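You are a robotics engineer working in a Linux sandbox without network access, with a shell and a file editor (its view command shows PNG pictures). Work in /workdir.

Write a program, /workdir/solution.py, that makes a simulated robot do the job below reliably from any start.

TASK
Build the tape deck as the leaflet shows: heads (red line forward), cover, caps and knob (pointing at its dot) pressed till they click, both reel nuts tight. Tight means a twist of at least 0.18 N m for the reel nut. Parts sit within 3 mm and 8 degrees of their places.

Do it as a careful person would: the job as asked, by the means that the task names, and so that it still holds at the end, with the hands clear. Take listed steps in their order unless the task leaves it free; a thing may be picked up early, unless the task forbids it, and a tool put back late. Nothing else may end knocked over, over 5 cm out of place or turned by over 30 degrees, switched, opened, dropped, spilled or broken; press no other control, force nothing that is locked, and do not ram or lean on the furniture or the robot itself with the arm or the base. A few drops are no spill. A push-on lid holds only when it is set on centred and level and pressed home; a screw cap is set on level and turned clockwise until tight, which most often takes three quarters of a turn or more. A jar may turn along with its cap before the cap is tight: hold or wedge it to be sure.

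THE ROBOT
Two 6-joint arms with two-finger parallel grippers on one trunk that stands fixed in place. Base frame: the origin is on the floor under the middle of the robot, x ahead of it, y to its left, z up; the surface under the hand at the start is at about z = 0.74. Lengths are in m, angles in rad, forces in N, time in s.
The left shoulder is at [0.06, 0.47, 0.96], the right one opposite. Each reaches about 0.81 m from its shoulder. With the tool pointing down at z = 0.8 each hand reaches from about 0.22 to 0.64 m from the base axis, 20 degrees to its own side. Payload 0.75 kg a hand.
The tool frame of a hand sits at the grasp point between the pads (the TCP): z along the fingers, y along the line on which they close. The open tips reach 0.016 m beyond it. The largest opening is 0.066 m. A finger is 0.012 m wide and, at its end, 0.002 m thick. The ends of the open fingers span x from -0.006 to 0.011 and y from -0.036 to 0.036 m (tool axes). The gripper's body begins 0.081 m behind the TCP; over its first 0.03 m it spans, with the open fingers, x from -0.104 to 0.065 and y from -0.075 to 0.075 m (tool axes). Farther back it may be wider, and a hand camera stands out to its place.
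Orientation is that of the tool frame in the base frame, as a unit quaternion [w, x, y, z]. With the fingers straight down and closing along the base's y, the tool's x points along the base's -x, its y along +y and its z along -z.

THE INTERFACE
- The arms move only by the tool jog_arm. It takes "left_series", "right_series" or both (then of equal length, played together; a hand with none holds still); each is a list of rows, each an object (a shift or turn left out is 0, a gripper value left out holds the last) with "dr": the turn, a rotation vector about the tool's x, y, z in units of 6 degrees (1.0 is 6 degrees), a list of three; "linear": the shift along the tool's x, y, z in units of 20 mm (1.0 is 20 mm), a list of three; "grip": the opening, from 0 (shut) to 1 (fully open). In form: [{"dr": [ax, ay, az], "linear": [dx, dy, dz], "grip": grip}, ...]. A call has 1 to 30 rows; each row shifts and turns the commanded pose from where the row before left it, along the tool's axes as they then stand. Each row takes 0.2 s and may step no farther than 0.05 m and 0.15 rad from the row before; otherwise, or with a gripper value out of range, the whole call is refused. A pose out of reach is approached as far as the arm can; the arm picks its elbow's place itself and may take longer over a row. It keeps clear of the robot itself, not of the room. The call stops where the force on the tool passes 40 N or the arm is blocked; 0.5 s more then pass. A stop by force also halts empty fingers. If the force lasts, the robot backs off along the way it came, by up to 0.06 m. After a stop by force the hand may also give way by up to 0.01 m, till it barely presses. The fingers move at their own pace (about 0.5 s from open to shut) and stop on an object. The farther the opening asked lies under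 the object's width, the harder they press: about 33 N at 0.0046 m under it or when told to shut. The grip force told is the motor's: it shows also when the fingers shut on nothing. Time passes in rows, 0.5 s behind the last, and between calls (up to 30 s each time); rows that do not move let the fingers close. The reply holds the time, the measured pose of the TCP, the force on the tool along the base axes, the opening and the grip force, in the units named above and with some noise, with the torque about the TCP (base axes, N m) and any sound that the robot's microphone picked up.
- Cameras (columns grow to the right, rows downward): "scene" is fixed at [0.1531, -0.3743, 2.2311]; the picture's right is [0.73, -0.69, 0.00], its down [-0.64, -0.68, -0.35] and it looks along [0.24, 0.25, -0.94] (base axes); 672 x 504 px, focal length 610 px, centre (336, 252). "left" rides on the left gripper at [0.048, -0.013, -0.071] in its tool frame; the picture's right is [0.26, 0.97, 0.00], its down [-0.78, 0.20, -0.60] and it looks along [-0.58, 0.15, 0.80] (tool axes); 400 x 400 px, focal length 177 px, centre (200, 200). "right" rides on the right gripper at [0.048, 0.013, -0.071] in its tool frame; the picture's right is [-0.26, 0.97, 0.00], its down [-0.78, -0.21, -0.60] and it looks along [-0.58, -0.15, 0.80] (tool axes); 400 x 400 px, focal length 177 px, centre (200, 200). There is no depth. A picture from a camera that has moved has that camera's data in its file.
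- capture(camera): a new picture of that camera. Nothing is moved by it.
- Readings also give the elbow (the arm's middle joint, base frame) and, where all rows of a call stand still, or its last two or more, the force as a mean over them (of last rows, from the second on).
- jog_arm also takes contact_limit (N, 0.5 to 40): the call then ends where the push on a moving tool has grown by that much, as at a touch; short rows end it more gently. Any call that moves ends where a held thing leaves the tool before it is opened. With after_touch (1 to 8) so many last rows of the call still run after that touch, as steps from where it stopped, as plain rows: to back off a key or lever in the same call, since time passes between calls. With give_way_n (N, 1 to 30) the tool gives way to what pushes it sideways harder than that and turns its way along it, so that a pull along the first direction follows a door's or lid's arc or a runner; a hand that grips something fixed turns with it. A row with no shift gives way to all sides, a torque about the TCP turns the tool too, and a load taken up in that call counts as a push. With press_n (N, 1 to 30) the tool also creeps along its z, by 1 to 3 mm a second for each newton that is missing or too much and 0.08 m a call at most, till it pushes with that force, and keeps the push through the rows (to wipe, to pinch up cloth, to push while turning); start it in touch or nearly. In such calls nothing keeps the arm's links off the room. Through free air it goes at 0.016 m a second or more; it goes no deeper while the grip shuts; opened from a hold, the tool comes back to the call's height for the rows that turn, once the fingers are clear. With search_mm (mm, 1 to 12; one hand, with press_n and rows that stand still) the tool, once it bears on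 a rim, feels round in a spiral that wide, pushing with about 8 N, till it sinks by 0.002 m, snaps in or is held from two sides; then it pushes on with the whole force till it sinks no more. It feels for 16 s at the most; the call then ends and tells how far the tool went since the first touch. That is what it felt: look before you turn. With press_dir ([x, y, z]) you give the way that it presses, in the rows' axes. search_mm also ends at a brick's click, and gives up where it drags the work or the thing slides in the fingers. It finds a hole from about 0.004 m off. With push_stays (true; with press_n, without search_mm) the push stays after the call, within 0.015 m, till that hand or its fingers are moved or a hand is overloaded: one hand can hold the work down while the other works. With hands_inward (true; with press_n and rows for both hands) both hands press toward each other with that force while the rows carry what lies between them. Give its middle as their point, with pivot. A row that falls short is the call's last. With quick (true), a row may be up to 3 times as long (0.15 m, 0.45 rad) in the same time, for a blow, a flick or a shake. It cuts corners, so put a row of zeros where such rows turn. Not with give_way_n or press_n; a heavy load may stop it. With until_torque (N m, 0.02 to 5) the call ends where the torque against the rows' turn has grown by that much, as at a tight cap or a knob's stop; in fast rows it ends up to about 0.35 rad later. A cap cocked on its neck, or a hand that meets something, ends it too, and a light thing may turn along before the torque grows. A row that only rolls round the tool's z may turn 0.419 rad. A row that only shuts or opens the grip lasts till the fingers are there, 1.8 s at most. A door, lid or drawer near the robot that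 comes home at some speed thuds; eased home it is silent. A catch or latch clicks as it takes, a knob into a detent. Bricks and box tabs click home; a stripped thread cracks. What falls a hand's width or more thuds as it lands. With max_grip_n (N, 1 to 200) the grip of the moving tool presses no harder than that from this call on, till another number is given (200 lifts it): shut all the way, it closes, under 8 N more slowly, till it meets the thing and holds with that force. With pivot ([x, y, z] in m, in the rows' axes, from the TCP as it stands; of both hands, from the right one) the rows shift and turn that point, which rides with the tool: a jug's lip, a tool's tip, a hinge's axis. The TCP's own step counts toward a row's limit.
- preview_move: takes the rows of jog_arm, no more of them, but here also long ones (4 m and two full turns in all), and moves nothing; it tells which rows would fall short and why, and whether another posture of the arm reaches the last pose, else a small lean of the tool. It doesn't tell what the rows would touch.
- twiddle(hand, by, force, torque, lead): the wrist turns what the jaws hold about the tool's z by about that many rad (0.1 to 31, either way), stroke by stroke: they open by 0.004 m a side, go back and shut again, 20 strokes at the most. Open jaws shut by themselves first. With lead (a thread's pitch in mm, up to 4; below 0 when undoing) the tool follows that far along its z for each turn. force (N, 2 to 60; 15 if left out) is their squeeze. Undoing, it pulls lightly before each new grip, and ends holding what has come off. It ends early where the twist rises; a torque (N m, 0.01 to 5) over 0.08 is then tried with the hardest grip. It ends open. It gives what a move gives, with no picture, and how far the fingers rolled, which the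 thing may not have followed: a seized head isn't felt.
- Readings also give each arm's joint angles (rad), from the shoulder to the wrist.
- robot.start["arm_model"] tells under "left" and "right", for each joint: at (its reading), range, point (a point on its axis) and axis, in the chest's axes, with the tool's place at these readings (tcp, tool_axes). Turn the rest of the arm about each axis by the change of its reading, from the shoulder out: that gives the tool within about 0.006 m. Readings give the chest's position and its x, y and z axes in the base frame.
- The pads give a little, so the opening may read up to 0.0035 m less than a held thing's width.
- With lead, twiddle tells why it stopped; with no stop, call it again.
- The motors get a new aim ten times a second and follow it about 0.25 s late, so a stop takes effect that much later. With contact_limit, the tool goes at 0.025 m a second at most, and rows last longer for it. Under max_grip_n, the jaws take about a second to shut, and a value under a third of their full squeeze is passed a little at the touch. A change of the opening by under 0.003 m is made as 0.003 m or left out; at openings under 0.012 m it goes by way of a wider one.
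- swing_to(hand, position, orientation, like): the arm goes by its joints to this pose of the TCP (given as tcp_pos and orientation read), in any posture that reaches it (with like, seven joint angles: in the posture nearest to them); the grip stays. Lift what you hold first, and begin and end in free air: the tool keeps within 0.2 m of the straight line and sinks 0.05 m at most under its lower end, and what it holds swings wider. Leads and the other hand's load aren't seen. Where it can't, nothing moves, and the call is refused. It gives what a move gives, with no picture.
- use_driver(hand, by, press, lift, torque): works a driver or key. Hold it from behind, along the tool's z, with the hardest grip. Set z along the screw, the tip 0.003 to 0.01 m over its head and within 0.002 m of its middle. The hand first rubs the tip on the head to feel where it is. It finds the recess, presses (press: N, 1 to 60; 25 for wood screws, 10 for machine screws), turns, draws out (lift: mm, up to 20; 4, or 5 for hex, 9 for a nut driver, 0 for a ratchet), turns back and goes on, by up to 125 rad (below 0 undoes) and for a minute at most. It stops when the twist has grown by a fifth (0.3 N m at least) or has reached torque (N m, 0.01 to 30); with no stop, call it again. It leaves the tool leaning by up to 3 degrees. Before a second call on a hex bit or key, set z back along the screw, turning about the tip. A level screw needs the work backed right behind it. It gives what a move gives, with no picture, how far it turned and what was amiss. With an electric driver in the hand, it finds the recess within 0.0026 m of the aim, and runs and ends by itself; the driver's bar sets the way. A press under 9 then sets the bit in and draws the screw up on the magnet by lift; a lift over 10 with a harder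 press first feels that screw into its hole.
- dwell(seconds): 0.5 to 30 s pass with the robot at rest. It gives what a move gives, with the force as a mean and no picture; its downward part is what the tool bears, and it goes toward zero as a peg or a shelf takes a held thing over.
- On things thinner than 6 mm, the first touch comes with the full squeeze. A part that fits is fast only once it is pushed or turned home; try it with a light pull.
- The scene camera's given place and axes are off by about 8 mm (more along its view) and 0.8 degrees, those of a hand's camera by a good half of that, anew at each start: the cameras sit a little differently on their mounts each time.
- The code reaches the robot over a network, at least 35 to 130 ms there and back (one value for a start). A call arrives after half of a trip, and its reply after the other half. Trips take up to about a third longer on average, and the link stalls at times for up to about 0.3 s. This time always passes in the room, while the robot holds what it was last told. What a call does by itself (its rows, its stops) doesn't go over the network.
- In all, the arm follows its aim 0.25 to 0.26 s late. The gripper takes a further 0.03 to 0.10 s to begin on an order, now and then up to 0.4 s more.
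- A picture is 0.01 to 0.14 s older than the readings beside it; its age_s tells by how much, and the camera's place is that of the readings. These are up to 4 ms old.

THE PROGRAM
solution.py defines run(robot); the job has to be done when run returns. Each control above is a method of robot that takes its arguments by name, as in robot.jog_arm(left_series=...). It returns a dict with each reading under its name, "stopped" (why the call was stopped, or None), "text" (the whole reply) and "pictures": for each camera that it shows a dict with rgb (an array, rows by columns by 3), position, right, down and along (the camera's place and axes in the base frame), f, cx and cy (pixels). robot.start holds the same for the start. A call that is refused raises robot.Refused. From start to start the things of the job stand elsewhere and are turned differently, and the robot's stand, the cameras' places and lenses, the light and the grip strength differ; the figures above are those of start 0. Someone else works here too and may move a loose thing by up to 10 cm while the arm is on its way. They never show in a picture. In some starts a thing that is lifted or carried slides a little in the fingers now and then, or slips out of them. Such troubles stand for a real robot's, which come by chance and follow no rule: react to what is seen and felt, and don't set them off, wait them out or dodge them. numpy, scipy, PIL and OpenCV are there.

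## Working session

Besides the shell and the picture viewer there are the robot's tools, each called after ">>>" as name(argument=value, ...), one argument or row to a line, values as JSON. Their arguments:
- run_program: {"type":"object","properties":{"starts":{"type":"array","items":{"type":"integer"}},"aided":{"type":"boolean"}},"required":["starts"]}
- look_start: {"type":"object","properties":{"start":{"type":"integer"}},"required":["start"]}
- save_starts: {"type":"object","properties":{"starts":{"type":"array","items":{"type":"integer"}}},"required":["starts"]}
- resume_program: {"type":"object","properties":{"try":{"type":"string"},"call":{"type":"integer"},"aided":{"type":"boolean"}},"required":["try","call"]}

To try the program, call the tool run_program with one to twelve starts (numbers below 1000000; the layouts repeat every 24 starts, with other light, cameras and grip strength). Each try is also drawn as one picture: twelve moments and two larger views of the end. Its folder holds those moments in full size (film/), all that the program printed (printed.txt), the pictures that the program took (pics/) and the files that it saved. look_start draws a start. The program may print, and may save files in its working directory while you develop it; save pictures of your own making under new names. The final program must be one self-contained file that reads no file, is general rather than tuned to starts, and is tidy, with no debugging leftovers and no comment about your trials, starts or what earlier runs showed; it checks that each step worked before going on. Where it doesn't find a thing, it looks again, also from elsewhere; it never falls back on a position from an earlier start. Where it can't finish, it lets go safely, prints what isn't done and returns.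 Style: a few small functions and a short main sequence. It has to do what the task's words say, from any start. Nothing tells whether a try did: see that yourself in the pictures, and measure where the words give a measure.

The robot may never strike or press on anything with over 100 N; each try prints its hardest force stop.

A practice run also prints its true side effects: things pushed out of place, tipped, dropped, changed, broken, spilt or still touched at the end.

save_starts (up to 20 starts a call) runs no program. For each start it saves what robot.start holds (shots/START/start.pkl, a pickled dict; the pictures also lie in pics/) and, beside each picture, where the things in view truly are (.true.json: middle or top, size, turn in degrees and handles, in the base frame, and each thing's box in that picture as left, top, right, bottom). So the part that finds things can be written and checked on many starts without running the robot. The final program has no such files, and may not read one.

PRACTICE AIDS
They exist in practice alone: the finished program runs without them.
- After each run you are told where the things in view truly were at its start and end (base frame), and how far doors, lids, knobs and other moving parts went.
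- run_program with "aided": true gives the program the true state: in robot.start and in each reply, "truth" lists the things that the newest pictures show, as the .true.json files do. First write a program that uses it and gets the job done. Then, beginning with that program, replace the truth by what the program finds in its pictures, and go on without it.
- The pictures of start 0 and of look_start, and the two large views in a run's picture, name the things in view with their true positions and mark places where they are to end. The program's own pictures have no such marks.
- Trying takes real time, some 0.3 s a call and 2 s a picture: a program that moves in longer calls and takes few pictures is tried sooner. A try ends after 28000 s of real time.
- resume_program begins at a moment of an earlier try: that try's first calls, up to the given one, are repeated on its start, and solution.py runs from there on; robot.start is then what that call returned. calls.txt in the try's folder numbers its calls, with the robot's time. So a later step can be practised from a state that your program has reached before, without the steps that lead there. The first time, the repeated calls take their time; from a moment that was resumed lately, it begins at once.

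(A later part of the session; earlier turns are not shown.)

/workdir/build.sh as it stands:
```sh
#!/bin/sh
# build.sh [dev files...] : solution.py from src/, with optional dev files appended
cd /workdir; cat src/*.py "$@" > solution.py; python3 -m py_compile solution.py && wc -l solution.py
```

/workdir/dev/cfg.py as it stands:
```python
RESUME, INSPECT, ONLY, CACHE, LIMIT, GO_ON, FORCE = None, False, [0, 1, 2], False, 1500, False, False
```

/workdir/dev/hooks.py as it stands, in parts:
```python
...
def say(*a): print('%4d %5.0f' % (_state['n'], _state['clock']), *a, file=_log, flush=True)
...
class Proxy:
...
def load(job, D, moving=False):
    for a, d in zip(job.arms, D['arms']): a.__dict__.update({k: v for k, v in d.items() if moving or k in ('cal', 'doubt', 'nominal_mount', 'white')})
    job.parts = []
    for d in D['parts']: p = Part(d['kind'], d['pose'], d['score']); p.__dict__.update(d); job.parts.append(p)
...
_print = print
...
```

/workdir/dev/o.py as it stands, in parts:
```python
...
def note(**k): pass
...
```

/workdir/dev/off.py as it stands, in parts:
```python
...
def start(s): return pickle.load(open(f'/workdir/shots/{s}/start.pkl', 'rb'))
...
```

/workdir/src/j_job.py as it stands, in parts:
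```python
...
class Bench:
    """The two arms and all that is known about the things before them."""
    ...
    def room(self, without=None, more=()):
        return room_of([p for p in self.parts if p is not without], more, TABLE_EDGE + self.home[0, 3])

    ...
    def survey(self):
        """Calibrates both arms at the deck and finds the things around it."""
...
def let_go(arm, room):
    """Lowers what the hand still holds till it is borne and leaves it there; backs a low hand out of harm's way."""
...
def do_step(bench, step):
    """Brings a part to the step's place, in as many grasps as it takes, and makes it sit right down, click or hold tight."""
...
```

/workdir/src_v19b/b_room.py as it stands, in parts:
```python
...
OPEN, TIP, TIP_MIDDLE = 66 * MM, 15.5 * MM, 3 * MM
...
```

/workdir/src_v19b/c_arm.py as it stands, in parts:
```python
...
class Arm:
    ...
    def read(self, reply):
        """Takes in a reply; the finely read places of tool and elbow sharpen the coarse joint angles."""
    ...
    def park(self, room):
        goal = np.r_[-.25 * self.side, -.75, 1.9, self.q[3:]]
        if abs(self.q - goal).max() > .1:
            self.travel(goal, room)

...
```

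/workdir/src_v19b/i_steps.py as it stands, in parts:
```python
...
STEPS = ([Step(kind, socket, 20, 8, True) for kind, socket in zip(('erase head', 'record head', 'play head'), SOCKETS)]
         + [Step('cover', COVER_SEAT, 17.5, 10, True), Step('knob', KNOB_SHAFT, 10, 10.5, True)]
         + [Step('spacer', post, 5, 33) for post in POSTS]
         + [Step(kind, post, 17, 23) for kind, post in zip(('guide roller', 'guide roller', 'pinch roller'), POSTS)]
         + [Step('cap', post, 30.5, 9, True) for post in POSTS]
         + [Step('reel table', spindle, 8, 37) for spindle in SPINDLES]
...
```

```bash
cd /workdir && cat > dev/exp13.py <<'E'
def run(robot):
    try:
        fake = Proxy(robot); fake.start = pickle.load(open('/workdir/shots/198/start.pkl', 'rb'))
        bench = Bench(fake)
        for a in bench.arms: a.read(robot.start); a.opening = min(OPEN, a.width); a.load = None
        _state['clock'] = robot.start['clock']
        bench.survey()
        for i in (0, 14, 16):
            step = STEPS[i]
            say('=====', i, step.kind); _state['limit'] = _state['clock'] + 1100
            try:
                do_step(bench, step)
            except (Failure, TimeoutError) as e:
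                say('FAILED', e); _print('FAILED', i, e); _state['limit'] = _state['clock'] + 60
                for arm in bench.arms: let_go(arm, bench.room())
                break
        _state['limit'] = _state['clock'] + 60
        for arm in bench.arms: arm.park(bench.room())
        say('END')
    except Exception as e:
        say(traceback.format_exc()); _print('CRASH', repr(e))
E
./build.sh dev/hooks.py dev/cfg.py dev/exp13.py; sed -n 166,172p runs/055_start198/calls.txt
```

```text
2370 solution.py
166 355.8 s jog_arm
167 360.7 s jog_arm
168 361.7 s jog_arm
169 365.2 s jog_arm
170 365.4 s capture
171 369.0 s jog_arm
172 370.2 s jog_arm
```

>>> resume_program(
  try="055_start198",
  call=169,
  aided=true,
)

```text
start 198: the program ran to its end; ended at 1206 s after 391 calls; force stops 0; side effects: none; picture: runs/058_start198/film.png
truly, at the start (base frame, m): reel table middle [0.586, 0.264, 0.748], turned -108.0 degrees; full reel middle [0.525, 0.122, 0.782], turned -98.0 degrees; reel table middle [0.61, -0.538, 0.748], turned 72.0 degrees; empty reel middle [0.601, -0.42, 0.782], turned -91.0 degrees; roller spacer middle [0.612, 0.155, 0.745], turned -79.0 degrees; guide roller middle [0.291, -0.633, 0.747], turned -21.0 degrees; roller spacer middle [0.239, -0.011, 0.745], turned -28.0 degrees; guide roller middle [0.436, -0.648, 0.747], turned 40.0 degrees; roller spacer middle [0.251, 0.128, 0.745], turned 159.0 degrees; pinch roller middle [0.493, -0.521, 0.747], turned -166.0 degrees; reel nut middle [0.366, -0.527, 0.761], turned -9.0 degrees; reel nut middle [0.432, -0.569, 0.749], turned 49.0 degrees; roller cap middle [0.349, -0.372, 0.758], turned 173.0 degrees; roller cap middle [0.257, -0.43, 0.746], turned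 -161.0 degrees; roller cap middle [0.253, -0.37, 0.746], turned -6.0 degrees; erase head middle [0.446, 0.075, 0.75], turned 180.0 degrees
truly, at the end (base frame, m): reel table middle [0.483, -0.07, 0.823], turned 178.0 degrees; full reel middle [0.483, -0.07, 0.837], turned -96.0 degrees; reel table middle [0.61, -0.538, 0.748], turned 72.0 degrees; empty reel middle [0.601, -0.42, 0.782], turned -91.0 degrees; roller spacer middle [0.612, 0.155, 0.745], turned -79.0 degrees; guide roller middle [0.291, -0.633, 0.747], turned -21.0 degrees; roller spacer middle [0.239, -0.011, 0.745], turned -28.0 degrees; guide roller middle [0.436, -0.648, 0.747], turned 40.0 degrees; roller spacer middle [0.251, 0.128, 0.745], turned 159.0 degrees; pinch roller middle [0.493, -0.521, 0.747], turned -166.0 degrees; reel nut middle [0.366, -0.527, 0.761], turned -9.0 degrees; reel nut middle [0.432, -0.569, 0.749], turned 49.0 degrees; roller cap middle [0.349, -0.372, 0.758], turned 173.0 degrees; roller cap middle [0.257, -0.43, 0.746], turned -161.0 degrees; roller cap middle [0.253, -0.37, 0.746], turned -6.0 degrees; erase head middle [0.357, -0.101, 0.832], turned -91.0 degrees
```

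```bash
cd /workdir && cp dev/final_055.py solution.py && d=$(ls -d runs/057* | head -1) && echo $d && grep -v "seek\|orient\|identify" $d/dev.txt | cut -c1-200 | sed -n 1,170p
```

```text
ls: cannot access 'runs/057*': No such file or directory
grep: /dev.txt: No such file or directory
```

```bash
cd /workdir && grep -v "seek\|orient\|identify" runs/058_start198/dev.txt | cut -c1-190 | sed -n 1,150p
```

```text
  17   396 calibrated right [1.   1.   1.   1.   1.   0.99 1.   0.99] 1.00
  50   452 calibrated left [1.   0.99 1.   1.   0.99 0.99 1.   1.  ] 0.98
  64   470 ===== 0 erase head
  73   501 inspected erase head [ 98.44 190.46 -64.5 ] -> erase head [ 97.97 189.45 -64.5 ] up [ 0. -1.  0.] score 1.35
  73   501 by its edges
  73   501 drag left tool z [ 0.25 -0.26 -0.93] x [ 0.07  0.97 -0.25] at [ 4.84  0.   10.  ] by [-90.   0.   0.] cost 3.5
  85   537 dragged [-14.23   1.72   1.5 ] [2.2, -0.8, 6.5] [0.08, 0.0, -0.06]
  86   539 dragged [-51.95  -4.02 -19.66] [1.5, -1.7, -0.7] [0.0, 0.06, 0.0]
  92   552 deck 1.00 [-0.32  0.28 -0.   -0.    0.   -0.01]
 102   573 inspected erase head [ 46.02 185.43 -64.5 ] -> erase head [ 39.54 195.45 -64.5 ] up [ 0.  0. -1.] score -0.35
 116   598 inspected erase head [ 98.06 189.61 -64.5 ] -> erase head [ 97.27 189.25 -64.5 ] up [ 0. -1.  0.] score 1.33
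 124   614 inspected erase head [ 97.27 189.25 -64.5 ] -> erase head [ 97.34 189.16 -64.5 ] up [ 0. -1.  0.] score 1.38
 124   614 by its edges
 124   614 drag left tool z [ 0.25 -0.26 -0.93] x [ 0.07  0.97 -0.25] at [ 4.84  0.   10.  ] by [-120.    0.    0.] cost 3.5
 134   648 dragged [-13.07   2.5    0.88] [4.1, -1.1, 6.5] [0.11, -0.06, -0.01]
 135   650 dragged [-52.76  -3.89 -19.96] [2.3, 0.6, 2.8] [0.09, 0.05, -0.01]
 141   662 deck 1.00 [ 0.08  0.45  0.    0.   -0.    0.32]
 151   684 inspected erase head [ 44.58 185.27 -64.5 ] -> erase head [ 42.04 195.06 -63.5 ] up [1. 0. 0.] score -0.34
 166   712 inspected erase head [ 97.14 187.74 -64.5 ] -> erase head [ 97.13 188.34 -64.5 ] up [0. 1. 0.] score 1.27
 174   729 inspected erase head [ 97.13 188.34 -64.5 ] -> erase head [ 97.85 188.37 -64.5 ] up [0. 1. 0.] score 1.33
 174   729 by its edges
 174   729 drag left tool z [ 0.25 -0.26 -0.93] x [-0.07 -0.97  0.25] at [ 0.   -4.84 10.  ] by [-86.93  23.29   0.  ] cost 3.2
 185   769 dragged [-23.23   2.52  -3.24] [2.2, -1.8, 3.0] [-0.01, 0.01, -0.01]
 186   772 dragged [-48.95  12.87 -20.18] [2.5, -1.2, 1.8] [0.08, -0.01, -0.05]
 192   784 deck 1.00 [ 0.08  0.4   0.    0.   -0.    0.17]
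 203   806 inspected erase head [ 48.9  201.24 -64.5 ] -> erase head [ 49.28 209.01 -63.5 ] up [1. 0. 0.] score -0.37
 217   832 inspected erase head [ 98.1  188.89 -64.5 ] -> erase head [ 98.96 188.32 -64.5 ] up [ 0. -1.  0.] score 1.33
 225   849 inspected erase head [ 98.96 188.32 -64.5 ] -> erase head [ 99.23 188.56 -64.5 ] up [0. 1. 0.] score 1.35
 225   849 by its edges
 231   874 inspected full reel [102.66 271.1  -32.5 ] -> full reel [103.52 269.61 -32.5 ] up [0. 0. 1.] score 1.20
 231   874 move left tool z [ 0.11 -0.56 -0.82] x [ 0.16 -0.8   0.57] way [0. 0. 1.] cost 0.9
 233   880 hover full reel score 1.19 moved [-0.91  0.56  0.  ]
 237   885 at grasp, miss in tool [-0.38  0.4  -0.6  -3.29 -0.52 -0.71]
 240   889 gripped 40.0 of 42.0 miss in tool [ 0.2  -0.29 -0.21 -3.18  4.38 -3.24]
 242   890 gauge 0.86 was 0.56 shift [0.69 0.04 0.28] turn [0.  0.7 0. ]  w 40.0
 242   890 next False [-135.   500.   -68.5] up [0. 0. 1.] tool z [-0.1  -0.56 -0.82] cost 3.8
 244   894 gauge 0.83 was 0.61 shift [0.83 0.04 0.44] turn [0.   0.02 0.  ]  w 40.0
 246   897 lined up True [ 0.53 -0.31  3.86]
 247   899 set down [ 0.58 -0.22  0.56]
 258   919 inspected erase head [ 99.23 188.56 -64.5 ] -> erase head [ 97.6  188.87 -64.5 ] up [ 0. -1.  0.] score 1.34
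 258   919 move left tool z [ 0.01 -0.34 -0.94] x [ 0.03 -0.94  0.34] way [0. 0. 1.] cost 9.0
 260   926 hover erase head score 1.45 moved [-0.18 -0.07  0.  ]
 266   934 at grasp, miss in tool [-1.13  0.71  0.79 -2.38 -0.91  3.27]
 267   935 gripped 26.6 of 28.0 miss in tool [-1.63  1.37  0.25 -5.22 -2.98  4.18]
 269   937 gauge 1.28 was 1.18 shift [-0.42 -0.03  0.02] turn [0.   0.49 0.  ]  w 26.6
 269   937 next False [-115.   150.    11.5] up [ 0. -1.  0.] tool z [-0.26 -0.22 -0.94] cost 5.4
 271   943 gauge 1.24 was 1.04 shift [-0.43 -0.04 -0.3 ] turn [ 0.   -0.21  0.  ]  w 26.6
 278   954 lined up True [-0.16 -0.1   4.29]
 279   956 set down [ 1.65  0.14 -0.06]
 290   979 inspected erase head [-115.   150.    11.5] -> erase head [-113.99  149.19   10.  ] up [ 0. -1.  0.] score 1.18
 290   979 move right tool z [-0.41  0.49 -0.77] x [-0.49  0.59  0.64] way [0. 0. 1.] cost 2.4
 292   987 hover erase head score 1.36 moved [0.43 0.4  0.  ]
 299   998 at grasp, miss in tool [-1.61 -2.98  1.6  13.49 -3.38  6.14]
 300   999 gripped 20.9 of 22.0 miss in tool [-2.21 -1.88  1.19 10.65  2.88  7.74]
 302  1001 gauge 1.23 was 0.63 shift [-2.61  0.    0.06] turn [ 0.  2. -0.]  w 20.9
 302  1001 next True [-68.   49.   17.5] up [0. 0. 1.] tool z [ 0.    0.77 -0.64] cost 1.5
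 304  1006 gauge 1.03 was 0.45 shift [-1.84  0.02 -0.58] turn [ 0.    1.97 -0.  ]  w 20.9
 306  1009 lined up True [-0.1   0.4  13.24]
 307  1026 searched True [ 0.61 -0.55  0.1 ] sank
 314  1038 examined erase head [ 0.61 -1.58  1.99  0.    0.    2.11] score 1.22
 314  1038 ===== 14 reel table
 323  1056 inspected reel table [163.49 414.21 -66.5 ] -> reel table [163.92 411.54 -66.5 ] up [0. 0. 1.] score 1.22
 323  1056 move left tool z [ 0.61  0.04 -0.79] x [0.79 0.05 0.61] way [0. 0. 1.] cost 1.3
 325  1060 hover reel table score 1.19 moved [-1.04  0.18  0.  ]
 330  1067 at grasp, miss in tool [-0.8  -1.21  0.85 -1.62 -3.99 -1.27]
 331  1069 gripped 45.0 of 49.3 miss in tool [-0.24 -0.94  1.46  0.13 -5.85 -7.85]
 333  1070 gauge 0.90 was 0.61 shift [ 0.98 -0.04  0.49] turn [0.   0.48 0.  ]  w 45.0
 333  1070 next True [58. 80.  8.] up [0. 0. 1.] tool z [ 0.21 -0.57 -0.79] cost 0.5
 336  1080 gauge 0.84 was 0.50 shift [ 1.07 -0.06  0.4 ] turn [0.  0.6 0. ]  w 45.0
 343  1091 lined up True [ 0.02  1.03 42.61]
 344  1100 searched False [ 0.24 -0.34  0.21] sank
 344  1100 pressed False [ 0.24 -0.34  0.21] [-1.4, 1.9, 2.9]
 352  1118 examined reel table [ 0.91 -1.11  0.42  0.    0.    0.  ] score 0.98
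 352  1118 ===== 16 full reel
 361  1139 inspected full reel [-135.   500.   -68.5] -> full reel [-134.11  499.88  -68.5 ] up [0. 0. 1.] score 1.16
 361  1139 move left tool z [-0.06 -0.57 -0.82] x [-0.09 -0.81  0.57] way [0. 0. 1.] cost 0.9
 364  1150 hover full reel score 1.18 moved [-1.36 -0.66  0.  ]
 368  1156 at grasp, miss in tool [-0.26 -0.84 -0.92  4.32 -0.66  1.28]
 371  1160 gripped 40.3 of 42.0 miss in tool [-0.23 -0.29 -0.58  0.53  3.58 -3.45]
 373  1161 gauge 0.83 was 0.35 shift [1.55 0.05 0.65] turn [0.   0.32 0.  ]  w 40.3
 373  1161 next True [58. 80. 22.] up [0. 0. 1.] tool z [ 0.2  -0.54 -0.82] cost 0.4
 375  1165 gauge 0.62 was 0.26 shift [1.31 0.02 1.06] turn [ 0.   -0.37  0.  ]  w 40.3
 381  1175 lined up True [ 0.7 -0.7 25.9]
 382  1183 searched False [0.33 0.4  0.28] sank
 382  1183 pressed False [0.33 0.4  0.28] [-1.1, 1.3, 2.6]
 390  1200 examined full reel [  0.02  -0.7    0.91   0.     0.   115.43] score 0.82
 391  1206 END
```

```bash
cd /workdir && python3 dev/strip.py /workdir/solution.py && cp solution.py dev/final_059.py && diff dev/final_055.py solution.py; python3 -m py_compile solution.py && grep -c "pickle\|say(\|note(\|truth" solution.py
```

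```text
2259 lines, longest 147
2006c2006
< def drag(bench, part, plan):
---
> def drag(bench, part, plan, whim):
2008,2009c2008
<     in_vain = sum(norm(spot - part.middle) < .015 for spot in bench.dragged)
<     move, offset = best_drag(plan, bench.room(), 3 * in_vain)
---
>     move, offset = best_drag(plan, bench.room(), whim)
2081a2081
>     in_vain = sum(norm(spot - part.middle) < .015 for spot in bench.dragged)
2083c2083,2084
<         drag(bench, part, plan)
---
>         if in_vain < 3 or not over:
>             return drag(bench, part, plan, 3 * in_vain)
2087c2088
<         uncover(bench, part, over[0], step)
---
>     uncover(bench, part, over[0], step)
0
```

>>> run_program(
  starts=[216,217,218,219,220,221,222,223,224,225],
  aided=false,
)

```text
start 216: the program ran to its end; ended at 2556 s after 1271 calls; force stops 0; side effects: none; picture: runs/059_start216/film.png
truly, at the start (base frame, m): reel table middle [0.741, 0.374, 0.748], turned -113.0 degrees; full reel middle [0.616, 0.223, 0.782], turned -111.0 degrees; reel table middle [0.706, -0.46, 0.748], turned 24.0 degrees; empty reel middle [0.657, -0.338, 0.782], turned -74.0 degrees; roller spacer middle [0.42, 0.411, 0.745], turned 127.0 degrees; guide roller middle [0.515, -0.505, 0.747], turned 16.0 degrees; roller spacer middle [0.323, 0.211, 0.745], turned 29.0 degrees; guide roller middle [0.621, -0.542, 0.747], turned 34.0 degrees; roller spacer middle [0.354, -0.005, 0.745], turned -122.0 degrees; pinch roller middle [0.335, -0.172, 0.747], turned 154.0 degrees; reel nut middle [0.34, -0.444, 0.749], turned 143.0 degrees; reel nut middle [0.455, -0.489, 0.749], turned -178.0 degrees; roller cap middle [0.362, -0.257, 0.746], turned -94.0 degrees; roller cap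 middle [0.431, -0.342, 0.758], turned 74.0 degrees; roller cap middle [0.336, -0.38, 0.746], turned -114.0 degrees; erase head middle [0.523, 0.152, 0.75], turned -35.0 degrees
truly, at the end (base frame, m): full reel middle [0.583, 0.03, 0.837], turned -3.0 degrees; reel table middle [0.583, -0.13, 0.823], turned -16.0 degrees; empty reel middle [0.583, -0.13, 0.837], turned -15.0 degrees; guide roller middle [0.485, 0.088, 0.832], turned -30.0 degrees; guide roller middle [0.485, -0.188, 0.832], turned 31.0 degrees; pinch roller middle [0.433, -0.144, 0.832], turned -50.0 degrees; reel nut middle [0.583, 0.03, 0.852], turned -121.0 degrees; reel nut middle [0.583, -0.13, 0.852], turned 61.0 degrees; roller cap middle [0.485, 0.088, 0.847], turned -22.0 degrees; roller cap middle [0.485, -0.188, 0.847], turned -103.0 degrees; roller cap middle [0.433, -0.144, 0.847], turned -151.0 degrees; head cover middle [0.457, -0.038, 0.833], turned -89.0 degrees; speed knob middle [0.422, 0.075, 0.825], turned -93.0 degrees
The erase head is fitted.
The record head is fitted.
The play head is fitted.
The cover is fitted.
The knob is fitted.
The spacer is fitted.
The spacer is fitted.
The spacer is fitted.
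The guide roller is fitted.
The guide roller is fitted.
The pinch roller is fitted.
The cap is fitted.
The cap is fitted.
The cap is fitted.
The reel table is fitted.
The reel table is fitted.
The full reel is fitted.
The empty reel is fitted.
The reel nut is fitted.
The reel nut is fitted.

start 217: the program ran to its end; ended at 2651 s after 1267 calls; force stops 0; side effects: none; picture: runs/059_start217/film.png
truly, at the start (base frame, m): reel table middle [0.514, 0.316, 0.748], turned 149.0 degrees; full reel middle [0.651, 0.084, 0.782], turned -100.0 degrees; reel table middle [0.63, -0.673, 0.748], turned 99.0 degrees; empty reel middle [0.633, -0.529, 0.782], turned -44.0 degrees; roller spacer middle [0.548, 0.148, 0.745], turned 111.0 degrees; guide roller middle [0.322, -0.56, 0.747], turned -18.0 degrees; roller spacer middle [0.326, 0.082, 0.745], turned -132.0 degrees; guide roller middle [0.32, -0.363, 0.747], turned -38.0 degrees; roller spacer middle [0.505, -0.008, 0.745], turned -149.0 degrees; pinch roller middle [0.566, -0.414, 0.747], turned -79.0 degrees; reel nut middle [0.395, -0.633, 0.755], turned -119.0 degrees; reel nut middle [0.501, -0.657, 0.754], turned 176.0 degrees; roller cap middle [0.413, -0.432, 0.758], turned 32.0 degrees; roller cap middle [0.348, -0.43, 0.746], turned -135.0 degrees; roller cap middle [0.369, -0.511, 0.746], turned 91.0 degrees; erase head middle [0.495, 0.052, 0.758], turned -90.0 degrees
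truly, at the end (base frame, m): reel table middle [0.583, -0.12, 0.823], turned -148.0 degrees; full reel middle [0.583, -0.12, 0.837], turned -95.0 degrees; reel table middle [0.583, -0.28, 0.823], turned 48.0 degrees; empty reel middle [0.583, -0.28, 0.837], turned 68.0 degrees; guide roller middle [0.485, -0.338, 0.832], turned -68.0 degrees; guide roller middle [0.485, -0.062, 0.832], turned 61.0 degrees; roller spacer middle [0.485, -0.062, 0.82], turned -139.0 degrees; pinch roller middle [0.433, -0.294, 0.832], turned 42.0 degrees; reel nut middle [0.583, -0.28, 0.852], turned -41.0 degrees; reel nut middle [0.583, -0.12, 0.852], turned -78.0 degrees; roller cap middle [0.485, -0.062, 0.847], turned 32.0 degrees; roller cap middle [0.485, -0.338, 0.847], turned -32.0 degrees; roller cap middle [0.433, -0.294, 0.847], turned 74.0 degrees; head cover middle [0.457, -0.188, 0.833], turned -90.0 degrees; speed knob middle [0.422, -0.075, 0.825], turned -92.0 degrees
The erase head is fitted.
The record head is fitted.
The play head is fitted.
The cover is fitted.
The knob is fitted.
The spacer is fitted.
The spacer is fitted.
The spacer is fitted.
The guide roller is fitted.
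The guide roller is fitted.
The pinch roller is fitted.
The cap is fitted.
The cap is fitted.
The cap is fitted.
The reel table is fitted.
The reel table is fitted.
The full reel is fitted.
Trouble with the empty reel: the fingers did not close on it properly.
The empty reel is fitted.
The reel nut is fitted.
The reel nut is fitted.

start 218: the program ran to its end; ended at 3624 s after 1871 calls; force stops 0; side effects: none; picture: runs/059_start218/film.png
truly, at the start (base frame, m): reel table middle [0.745, 0.431, 0.748], turned -26.0 degrees; full reel middle [0.753, 0.284, 0.782], turned -99.0 degrees; reel table middle [0.689, -0.449, 0.748], turned -106.0 degrees; empty reel middle [0.716, -0.311, 0.782], turned -60.0 degrees; roller spacer middle [0.5, 0.305, 0.757], turned 159.0 degrees; guide roller middle [0.377, -0.03, 0.747], turned 54.0 degrees; roller spacer middle [0.381, 0.196, 0.747], turned 173.0 degrees; guide roller middle [0.701, -0.208, 0.747], turned -115.0 degrees; roller spacer middle [0.601, 0.458, 0.745], turned -34.0 degrees; pinch roller middle [0.645, -0.516, 0.747], turned 138.0 degrees; reel nut middle [0.472, -0.455, 0.749], turned -113.0 degrees; reel nut middle [0.532, -0.504, 0.749], turned -162.0 degrees; roller cap middle [0.387, -0.289, 0.746], turned 178.0 degrees; roller cap middle [0.488, -0.285, 0.758], turned -171.0 degrees; roller cap middle [0.481, -0.319, 0.758], turned -165.0 degrees; erase head middle [0.465, 0.23, 0.758], turned -96.0 degrees
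truly, at the end (base frame, m): full reel middle [0.633, 0.08, 0.837], turned -51.0 degrees; reel table middle [0.633, -0.08, 0.823], turned -25.0 degrees; empty reel middle [0.633, -0.08, 0.837], turned -81.0 degrees; guide roller middle [0.535, 0.138, 0.832], turned 46.0 degrees; guide roller middle [0.535, -0.138, 0.832], turned -121.0 degrees; pinch roller middle [0.483, -0.094, 0.832], turned 145.0 degrees; reel nut middle [0.633, 0.08, 0.852], turned -172.0 degrees; reel nut middle [0.633, -0.08, 0.852], turned -125.0 degrees; roller cap middle [0.483, -0.094, 0.847], turned 55.0 degrees; roller cap middle [0.535, 0.138, 0.847], turned -88.0 degrees; roller cap middle [0.535, -0.138, 0.847], turned -68.0 degrees; head cover middle [0.507, 0.012, 0.833], turned -90.0 degrees; speed knob middle [0.472, 0.125, 0.825], turned -89.0 degrees
The erase head is fitted.
The record head is fitted.
The play head is fitted.
The cover is fitted.
The knob is fitted.
The spacer is fitted.
Trouble with the spacer: the fingers did not close on it properly.
Trouble with the spacer: the fingers did not close on it properly.
Trouble with the spacer: the fingers did not close on it properly.
Trouble with the spacer: the fingers did not close on it properly.
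Trouble with the spacer: the fingers did not close on it properly.
Trouble with the spacer: it is hemmed in.
The spacer is fitted.
The spacer is fitted.
The guide roller is fitted.
The guide roller is fitted.
The pinch roller is fitted.
The cap is fitted.
The cap is fitted.
The cap is fitted.
The reel table is fitted.
The reel table is fitted.
The full reel is fitted.
The empty reel is fitted.
The reel nut is fitted.
The reel nut is fitted.

start 219: the program ran to its end; ended at 2834 s after 1349 calls; force stops 0; side effects: none; picture: runs/059_start219/film.png
truly, at the start (base frame, m): reel table middle [0.673, 0.21, 0.748], turned 75.0 degrees; full reel middle [0.515, 0.185, 0.782], turned -115.0 degrees; reel table middle [0.617, -0.497, 0.748], turned 166.0 degrees; empty reel middle [0.501, -0.393, 0.782], turned -50.0 degrees; roller spacer middle [0.249, -0.044, 0.745], turned 59.0 degrees; guide roller middle [0.598, -0.195, 0.747], turned -178.0 degrees; roller spacer middle [0.577, 0.33, 0.745], turned 148.0 degrees; guide roller middle [0.265, -0.489, 0.747], turned -5.0 degrees; roller spacer middle [0.267, 0.21, 0.745], turned -16.0 degrees; reel nut middle [0.233, -0.438, 0.749], turned -175.0 degrees; reel nut middle [0.345, -0.559, 0.749], turned -151.0 degrees; roller cap middle [0.246, -0.295, 0.746], turned 178.0 degrees; roller cap middle [0.306, -0.368, 0.758], turned -115.0 degrees; roller cap middle [0.234, -0.373, 0.746], turned 1.0 degrees; erase head middle [0.439, 0.191, 0.75], turned 33.0 degrees; record head middle [0.378, 0.266, 0.758], turned -88.0 degrees
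truly, at the end (base frame, m): reel table middle [0.476, -0.023, 0.823], turned 80.0 degrees; full reel middle [0.476, -0.023, 0.837], turned -99.0 degrees; reel table middle [0.472, -0.183, 0.823], turned 60.0 degrees; empty reel middle [0.472, -0.183, 0.837], turned -108.0 degrees; guide roller middle [0.373, -0.239, 0.832], turned 21.0 degrees; pinch roller middle [0.322, -0.194, 0.832], turned 162.0 degrees; reel nut middle [0.476, -0.023, 0.852], turned -30.0 degrees; roller cap middle [0.373, -0.239, 0.847], turned 15.0 degrees; roller cap middle [0.322, -0.194, 0.847], turned -151.0 degrees; head cover middle [0.348, -0.088, 0.833], turned -91.0 degrees; speed knob middle [0.316, 0.026, 0.825], turned -92.0 degrees
The erase head is fitted.
The record head is fitted.
The play head is fitted.
Trouble with the cover: it has slipped out of the fingers.
The cover is fitted.
The knob is fitted.
The spacer is fitted.
The spacer is fitted.
The spacer is fitted.
The guide roller is fitted.
The guide roller is fitted.
The pinch roller is fitted.
The cap is fitted.
The cap is fitted.
The cap is fitted.
Trouble with the reel table: a pose is out of reach.
The reel table is fitted.
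The reel table is fitted.
The full reel is fitted.
The empty reel is fitted.
Trouble with the reel nut: it has slipped out of the fingers.
The reel nut is fitted.
The reel nut is fitted.

start 220: the program ran to its end; ended at 2415 s after 1178 calls; force stops 0; side effects: none; picture: runs/059_start220/film.png
truly, at the start (base frame, m): reel table middle [0.622, 0.184, 0.748], turned -143.0 degrees; full reel middle [0.53, 0.129, 0.782], turned -113.0 degrees; reel table middle [0.615, -0.349, 0.748], turned 82.0 degrees; empty reel middle [0.476, -0.465, 0.782], turned -97.0 degrees; roller spacer middle [0.539, 0.284, 0.745], turned -37.0 degrees; guide roller middle [0.224, -0.55, 0.747], turned 122.0 degrees; roller spacer middle [0.248, -0.138, 0.745], turned 33.0 degrees; guide roller middle [0.598, -0.205, 0.747], turned 92.0 degrees; roller spacer middle [0.26, 0.049, 0.745], turned -66.0 degrees; pinch roller middle [0.611, -0.426, 0.747], turned -22.0 degrees; reel nut middle [0.303, -0.616, 0.749], turned 105.0 degrees; reel nut middle [0.476, -0.607, 0.749], turned -31.0 degrees; roller cap middle [0.276, -0.389, 0.758], turned -42.0 degrees; roller cap middle [0.282, -0.438, 0.758], turned -134.0 degrees; roller cap middle [0.319, -0.477, 0.758], turned -14.0 degrees; erase head middle [0.419, 0.045, 0.75], turned -98.0 degrees
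truly, at the end (base frame, m): reel table middle [0.478, -0.073, 0.823], turned -138.0 degrees; full reel middle [0.477, -0.073, 0.837], turned -98.0 degrees; reel table middle [0.476, -0.233, 0.823], turned -46.0 degrees; empty reel middle [0.475, -0.233, 0.837], turned 152.0 degrees; roller spacer middle [0.325, -0.245, 0.82], turned -137.0 degrees; guide roller middle [0.377, -0.289, 0.832], turned 135.0 degrees; roller spacer middle [0.376, -0.289, 0.82], turned -113.0 degrees; guide roller middle [0.381, -0.014, 0.832], turned 77.0 degrees; roller spacer middle [0.38, -0.014, 0.82], turned -128.0 degrees; pinch roller middle [0.325, -0.245, 0.832], turned -115.0 degrees; reel nut middle [0.475, -0.233, 0.852], turned -164.0 degrees; reel nut middle [0.478, -0.073, 0.852], turned 105.0 degrees; roller cap middle [0.381, -0.013, 0.847], turned 136.0 degrees; roller cap middle [0.376, -0.289, 0.847], turned -21.0 degrees; roller cap middle [0.325, -0.245, 0.847], turned -102.0 degrees; head cover middle [0.351, -0.139, 0.833], turned -91.0 degrees
The erase head is fitted.
The record head is fitted.
The play head is fitted.
The cover is fitted.
The knob is fitted.
The spacer is fitted.
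The spacer is fitted.
The spacer is fitted.
The guide roller is fitted.
The guide roller is fitted.
The pinch roller is fitted.
The cap is fitted.
The cap is fitted.
The cap is fitted.
The reel table is fitted.
The reel table is fitted.
The full reel is fitted.
The empty reel is fitted.
The reel nut is fitted.
The reel nut is fitted.

start 221: the program ran to its end; ended at 2813 s after 1316 calls; force stops 0; side effects: none; picture: runs/059_start221/film.png
truly, at the start (base frame, m): reel table middle [0.638, 0.33, 0.748], turned -172.0 degrees; full reel middle [0.554, 0.141, 0.782], turned -95.0 degrees; reel table middle [0.252, -0.605, 0.748], turned -113.0 degrees; empty reel middle [0.521, -0.441, 0.782], turned -83.0 degrees; roller spacer middle [0.512, 0.317, 0.745], turned 93.0 degrees; guide roller middle [0.446, -0.449, 0.753], turned 98.0 degrees; roller spacer middle [0.237, -0.171, 0.745], turned -53.0 degrees; roller spacer middle [0.502, 0.246, 0.745], turned -72.0 degrees; pinch roller middle [0.347, -0.408, 0.759], turned 82.0 degrees; reel nut middle [0.395, -0.53, 0.761], turned 81.0 degrees; reel nut middle [0.471, -0.545, 0.749], turned -60.0 degrees; roller cap middle [0.272, -0.355, 0.746], turned 50.0 degrees; roller cap middle [0.344, -0.455, 0.758], turned -83.0 degrees; erase head middle [0.441, 0.073, 0.75], turned 171.0 degrees; record head middle [0.433, 0.136, 0.75], turned 103.0 degrees; play head middle [0.376, 0.165, 0.758], turned -90.0 degrees
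truly, at the end (base frame, m): reel table middle [0.483, -0.07, 0.823], turned 161.0 degrees; full reel middle [0.483, -0.07, 0.837], turned -103.0 degrees; reel table middle [0.483, -0.23, 0.823], turned -24.0 degrees; empty reel middle [0.483, -0.23, 0.837], turned -11.0 degrees; guide roller middle [0.385, -0.288, 0.832], turned 35.0 degrees; roller spacer middle [0.385, -0.012, 0.82], turned 46.0 degrees; guide roller middle [0.385, -0.012, 0.832], turned -168.0 degrees; pinch roller middle [0.333, -0.244, 0.832], turned -134.0 degrees; reel nut middle [0.483, -0.07, 0.852], turned -62.0 degrees; reel nut middle [0.483, -0.23, 0.852], turned 64.0 degrees; roller cap middle [0.385, -0.012, 0.847], turned -44.0 degrees; roller cap middle [0.385, -0.288, 0.847], turned 9.0 degrees; roller cap middle [0.333, -0.244, 0.847], turned -123.0 degrees; head cover middle [0.357, -0.138, 0.833], turned -90.0 degrees; speed knob middle [0.322, -0.025, 0.825], turned -94.0 degrees
The erase head is fitted.
The record head is fitted.
Trouble with the play head: the fingers did not close on it properly.
The play head is fitted.
The cover is fitted.
The knob is fitted.
The spacer is fitted.
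The spacer is fitted.
The spacer is fitted.
The guide roller is fitted.
The guide roller is fitted.
The pinch roller is fitted.
Trouble with the cap: no free way.
The cap is fitted.
The cap is fitted.
The cap is fitted.
The reel table is fitted.
The reel table is fitted.
The full reel is fitted.
The empty reel is fitted.
The reel nut is fitted.
The reel nut is fitted.

start 222: the program ran to its end; ended at 2446 s after 1144 calls; force stops 0; side effects: none; picture: runs/059_start222/film.png
truly, at the start (base frame, m): reel table middle [0.586, 0.264, 0.748], turned -108.0 degrees; full reel middle [0.525, 0.122, 0.782], turned -98.0 degrees; reel table middle [0.61, -0.538, 0.748], turned 72.0 degrees; empty reel middle [0.601, -0.42, 0.782], turned -91.0 degrees; roller spacer middle [0.612, 0.155, 0.745], turned -79.0 degrees; guide roller middle [0.291, -0.633, 0.747], turned -21.0 degrees; roller spacer middle [0.239, -0.011, 0.745], turned -28.0 degrees; guide roller middle [0.436, -0.648, 0.747], turned 40.0 degrees; roller spacer middle [0.251, 0.128, 0.745], turned 159.0 degrees; pinch roller middle [0.493, -0.521, 0.747], turned -166.0 degrees; reel nut middle [0.366, -0.527, 0.761], turned -9.0 degrees; reel nut middle [0.432, -0.569, 0.749], turned 49.0 degrees; roller cap middle [0.349, -0.372, 0.758], turned 173.0 degrees; roller cap middle [0.257, -0.43, 0.746], turned -161.0 degrees; roller cap middle [0.253, -0.37, 0.746], turned -6.0 degrees; erase head middle [0.446, 0.075, 0.75], turned 180.0 degrees
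truly, at the end (base frame, m): reel table middle [0.483, -0.07, 0.823], turned -94.0 degrees; full reel middle [0.483, -0.07, 0.837], turned -97.0 degrees; reel table middle [0.483, -0.23, 0.823], turned -143.0 degrees; empty reel middle [0.483, -0.23, 0.837], turned -90.0 degrees; guide roller middle [0.385, -0.012, 0.832], turned 83.0 degrees; roller spacer middle [0.385, -0.012, 0.82], turned 50.0 degrees; guide roller middle [0.385, -0.288, 0.832], turned -158.0 degrees; pinch roller middle [0.333, -0.244, 0.832], turned 98.0 degrees; reel nut middle [0.483, -0.07, 0.852], turned 23.0 degrees; reel nut middle [0.483, -0.23, 0.852], turned -29.0 degrees; roller cap middle [0.385, -0.012, 0.847], turned 98.0 degrees; roller cap middle [0.333, -0.244, 0.847], turned -100.0 degrees; roller cap middle [0.385, -0.288, 0.847], turned 45.0 degrees; head cover middle [0.357, -0.138, 0.833], turned -90.0 degrees; speed knob middle [0.322, -0.025, 0.825], turned -91.0 degrees
The erase head is fitted.
The record head is fitted.
The play head is fitted.
The cover is fitted.
The knob is fitted.
The spacer is fitted.
The spacer is fitted.
The spacer is fitted.
The guide roller is fitted.
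The guide roller is fitted.
The pinch roller is fitted.
The cap is fitted.
The cap is fitted.
The cap is fitted.
The reel table is fitted.
The reel table is fitted.
The full reel is fitted.
The empty reel is fitted.
The reel nut is fitted.
Trouble with the reel nut: it has slipped out of the fingers.
The reel nut is fitted.

start 223: the program ran to its end; ended at 2536 s after 1207 calls; force stops 0; side effects: none; picture: runs/059_start223/film.png
truly, at the start (base frame, m): reel table middle [0.521, 0.375, 0.748], turned 163.0 degrees; full reel middle [0.551, 0.236, 0.782], turned -112.0 degrees; reel table middle [0.657, -0.482, 0.748], turned -163.0 degrees; empty reel middle [0.559, -0.35, 0.782], turned -92.0 degrees; roller spacer middle [0.278, -0.028, 0.745], turned 59.0 degrees; guide roller middle [0.311, -0.407, 0.747], turned -58.0 degrees; roller spacer middle [0.304, 0.313, 0.745], turned 141.0 degrees; guide roller middle [0.306, -0.24, 0.747], turned 63.0 degrees; roller spacer middle [0.643, 0.187, 0.745], turned -86.0 degrees; pinch roller middle [0.507, -0.46, 0.747], turned -141.0 degrees; reel nut middle [0.386, -0.497, 0.749], turned -55.0 degrees; reel nut middle [0.428, -0.442, 0.761], turned -93.0 degrees; roller cap middle [0.35, -0.265, 0.758], turned 168.0 degrees; roller cap middle [0.266, -0.301, 0.746], turned -1.0 degrees; roller cap middle [0.401, -0.381, 0.758], turned 149.0 degrees; erase head middle [0.483, 0.236, 0.75], turned -99.0 degrees
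truly, at the end (base frame, m): full reel middle [0.533, 0.03, 0.837], turned -92.0 degrees; reel table middle [0.533, -0.13, 0.823], turned -163.0 degrees; empty reel middle [0.533, -0.13, 0.837], turned -32.0 degrees; guide roller middle [0.435, -0.188, 0.832], turned -18.0 degrees; guide roller middle [0.435, 0.088, 0.832], turned 161.0 degrees; pinch roller middle [0.383, -0.144, 0.832], turned 136.0 degrees; reel nut middle [0.533, -0.13, 0.852], turned 127.0 degrees; reel nut middle [0.533, 0.03, 0.852], turned 152.0 degrees; roller cap middle [0.435, 0.088, 0.847], turned 143.0 degrees; roller cap middle [0.383, -0.144, 0.847], turned 61.0 degrees; roller cap middle [0.435, -0.188, 0.847], turned -72.0 degrees; head cover middle [0.407, -0.038, 0.833], turned -90.0 degrees; speed knob middle [0.372, 0.075, 0.825], turned -91.0 degrees
The erase head is fitted.
The record head is fitted.
The play head is fitted.
The cover is fitted.
The knob is fitted.
The spacer is fitted.
The spacer is fitted.
The spacer is fitted.
Trouble with the guide roller: the fingers did not close on it properly.
The guide roller is fitted.
Trouble with the guide roller: it has slipped out of the fingers.
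The guide roller is fitted.
The pinch roller is fitted.
The cap is fitted.
The cap is fitted.
The cap is fitted.
The reel table is fitted.
The reel table is fitted.
The full reel is fitted.
The empty reel is fitted.
The reel nut is fitted.
The reel nut is fitted.

start 224: the program ran to its end; ended at 2387 s after 1127 calls; force stops 1, the hardest at 42 N; side effects: none; picture: runs/059_start224/film.png
truly, at the start (base frame, m): reel table middle [0.488, 0.407, 0.748], turned -163.0 degrees; full reel middle [0.525, 0.158, 0.782], turned -146.0 degrees; reel table middle [0.531, -0.592, 0.748], turned -121.0 degrees; empty reel middle [0.565, -0.421, 0.782], turned -64.0 degrees; roller spacer middle [0.3, -0.007, 0.745], turned -30.0 degrees; guide roller middle [0.301, -0.18, 0.747], turned -79.0 degrees; roller spacer middle [0.516, 0.321, 0.745], turned -78.0 degrees; roller spacer middle [0.321, 0.407, 0.745], turned 2.0 degrees; pinch roller middle [0.42, -0.62, 0.747], turned 132.0 degrees; reel nut middle [0.295, -0.537, 0.749], turned 108.0 degrees; reel nut middle [0.421, -0.552, 0.761], turned -65.0 degrees; roller cap middle [0.291, -0.346, 0.746], turned 150.0 degrees; roller cap middle [0.293, -0.447, 0.746], turned -23.0 degrees; roller cap middle [0.386, -0.498, 0.758], turned -81.0 degrees; erase head middle [0.378, 0.085, 0.758], turned -94.0 degrees; record head middle [0.55, 0.28, 0.75], turned -105.0 degrees
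truly, at the end (base frame, m): reel table middle [0.533, -0.07, 0.823], turned 131.0 degrees; full reel middle [0.533, -0.07, 0.837], turned -164.0 degrees; reel table middle [0.533, -0.23, 0.823], turned -72.0 degrees; empty reel middle [0.533, -0.23, 0.837], turned 118.0 degrees; roller spacer middle [0.435, -0.012, 0.82], turned -70.0 degrees; guide roller middle [0.435, -0.012, 0.832], turned -81.0 degrees; pinch roller middle [0.383, -0.244, 0.832], turned -157.0 degrees; reel nut middle [0.533, -0.23, 0.852], turned -46.0 degrees; reel nut middle [0.533, -0.07, 0.852], turned 103.0 degrees; roller cap middle [0.435, -0.012, 0.847], turned 11.0 degrees; roller cap middle [0.383, -0.244, 0.847], turned 27.0 degrees; head cover middle [0.407, -0.138, 0.833], turned -90.0 degrees; speed knob middle [0.372, -0.025, 0.825], turned -92.0 degrees
The erase head is fitted.
The record head is fitted.
The play head is fitted.
The cover is fitted.
One view is left out: the left arm does not get where it should.
The knob is fitted.
The spacer is fitted.
The spacer is fitted.
The spacer is fitted.
The guide roller is fitted.
The guide roller is fitted.
The pinch roller is fitted.
The cap is fitted.
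The cap is fitted.
The cap is fitted.
The reel table is fitted.
The reel table is fitted.
The full reel is fitted.
The empty reel is fitted.
The reel nut is fitted.
The reel nut is fitted.

start 225: the program ran to its end; ended at 2378 s after 1135 calls; force stops 1, the hardest at 40 N; side effects: none; picture: runs/059_start225/film.png
truly, at the start (base frame, m): reel table middle [0.573, 0.247, 0.748], turned -98.0 degrees; full reel middle [0.655, 0.125, 0.782], turned -108.0 degrees; reel table middle [0.627, -0.592, 0.748], turned 5.0 degrees; empty reel middle [0.594, -0.435, 0.782], turned -99.0 degrees; roller spacer middle [0.447, 0.217, 0.745], turned -102.0 degrees; guide roller middle [0.454, -0.4, 0.759], turned 46.0 degrees; roller spacer middle [0.297, 0.287, 0.745], turned 177.0 degrees; guide roller middle [0.391, -0.634, 0.747], turned 172.0 degrees; roller spacer middle [0.475, 0.071, 0.745], turned 140.0 degrees; pinch roller middle [0.538, -0.537, 0.747], turned -171.0 degrees; reel nut middle [0.368, -0.584, 0.749], turned -120.0 degrees; reel nut middle [0.473, -0.534, 0.749], turned 141.0 degrees; roller cap middle [0.301, -0.363, 0.746], turned -101.0 degrees; roller cap middle [0.371, -0.434, 0.758], turned -92.0 degrees; roller cap middle [0.302, -0.41, 0.746], turned 31.0 degrees; erase head middle [0.528, 0.108, 0.75], turned -179.0 degrees
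truly, at the end (base frame, m): reel table middle [0.533, -0.07, 0.823], turned -73.0 degrees; full reel middle [0.533, -0.07, 0.837], turned -105.0 degrees; reel table middle [0.533, -0.23, 0.823], turned -36.0 degrees; empty reel middle [0.533, -0.23, 0.837], turned -90.0 degrees; guide roller middle [0.435, -0.012, 0.832], turned -13.0 degrees; guide roller middle [0.435, -0.288, 0.832], turned -155.0 degrees; roller spacer middle [0.435, -0.012, 0.82], turned 157.0 degrees; pinch roller middle [0.383, -0.244, 0.832], turned 114.0 degrees; reel nut middle [0.533, -0.23, 0.852], turned 95.0 degrees; reel nut middle [0.533, -0.07, 0.852], turned -58.0 degrees; roller cap middle [0.435, -0.012, 0.847], turned -147.0 degrees; roller cap middle [0.435, -0.288, 0.847], turned 119.0 degrees; roller cap middle [0.383, -0.244, 0.847], turned -22.0 degrees; head cover middle [0.407, -0.138, 0.833], turned -90.0 degrees; speed knob middle [0.372, -0.025, 0.825], turned -91.0 degrees
The erase head is fitted.
The record head is fitted.
The play head is fitted.
The cover is fitted.
The knob is fitted.
The spacer is fitted.
The spacer is fitted.
The spacer is fitted.
The guide roller is fitted.
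The guide roller is fitted.
The pinch roller is fitted.
The cap is fitted.
The cap is fitted.
Trouble with the cap: it is no longer where it was.
The cap is fitted.
The reel table is fitted.
The reel table is fitted.
The full reel is fitted.
The empty reel is fitted.
The reel nut is fitted.
The reel nut is fitted.
```

```bash
cd /workdir && cmp solution.py runs/059_start225/solution.py && echo "solution.py = validated version" && python3 - <<'E'
import cv2, numpy as np, glob
rows=[]
for s in (219,220,224):
    fs=sorted(glob.glob(f'runs/059_start{s}/pics/*.png'), key=lambda f:int(f.split('/')[-1].split('_')[0]))
    film=sorted(glob.glob(f'runs/059_start{s}/film/*.png'))
    ims=[cv2.resize(cv2.imread(film[-1]),(667,500))]+[cv2.resize(cv2.imread(f),(500,500)) for f in fs[-2:]]
    cv2.putText(ims[0],str(s),(5,25),0,.9,(0,255,255),2)
    rows.append(np.hstack(ims))
cv2.imwrite('dev/end059.png', np.vstack(rows))
E
```

```text
solution.py = validated version
```

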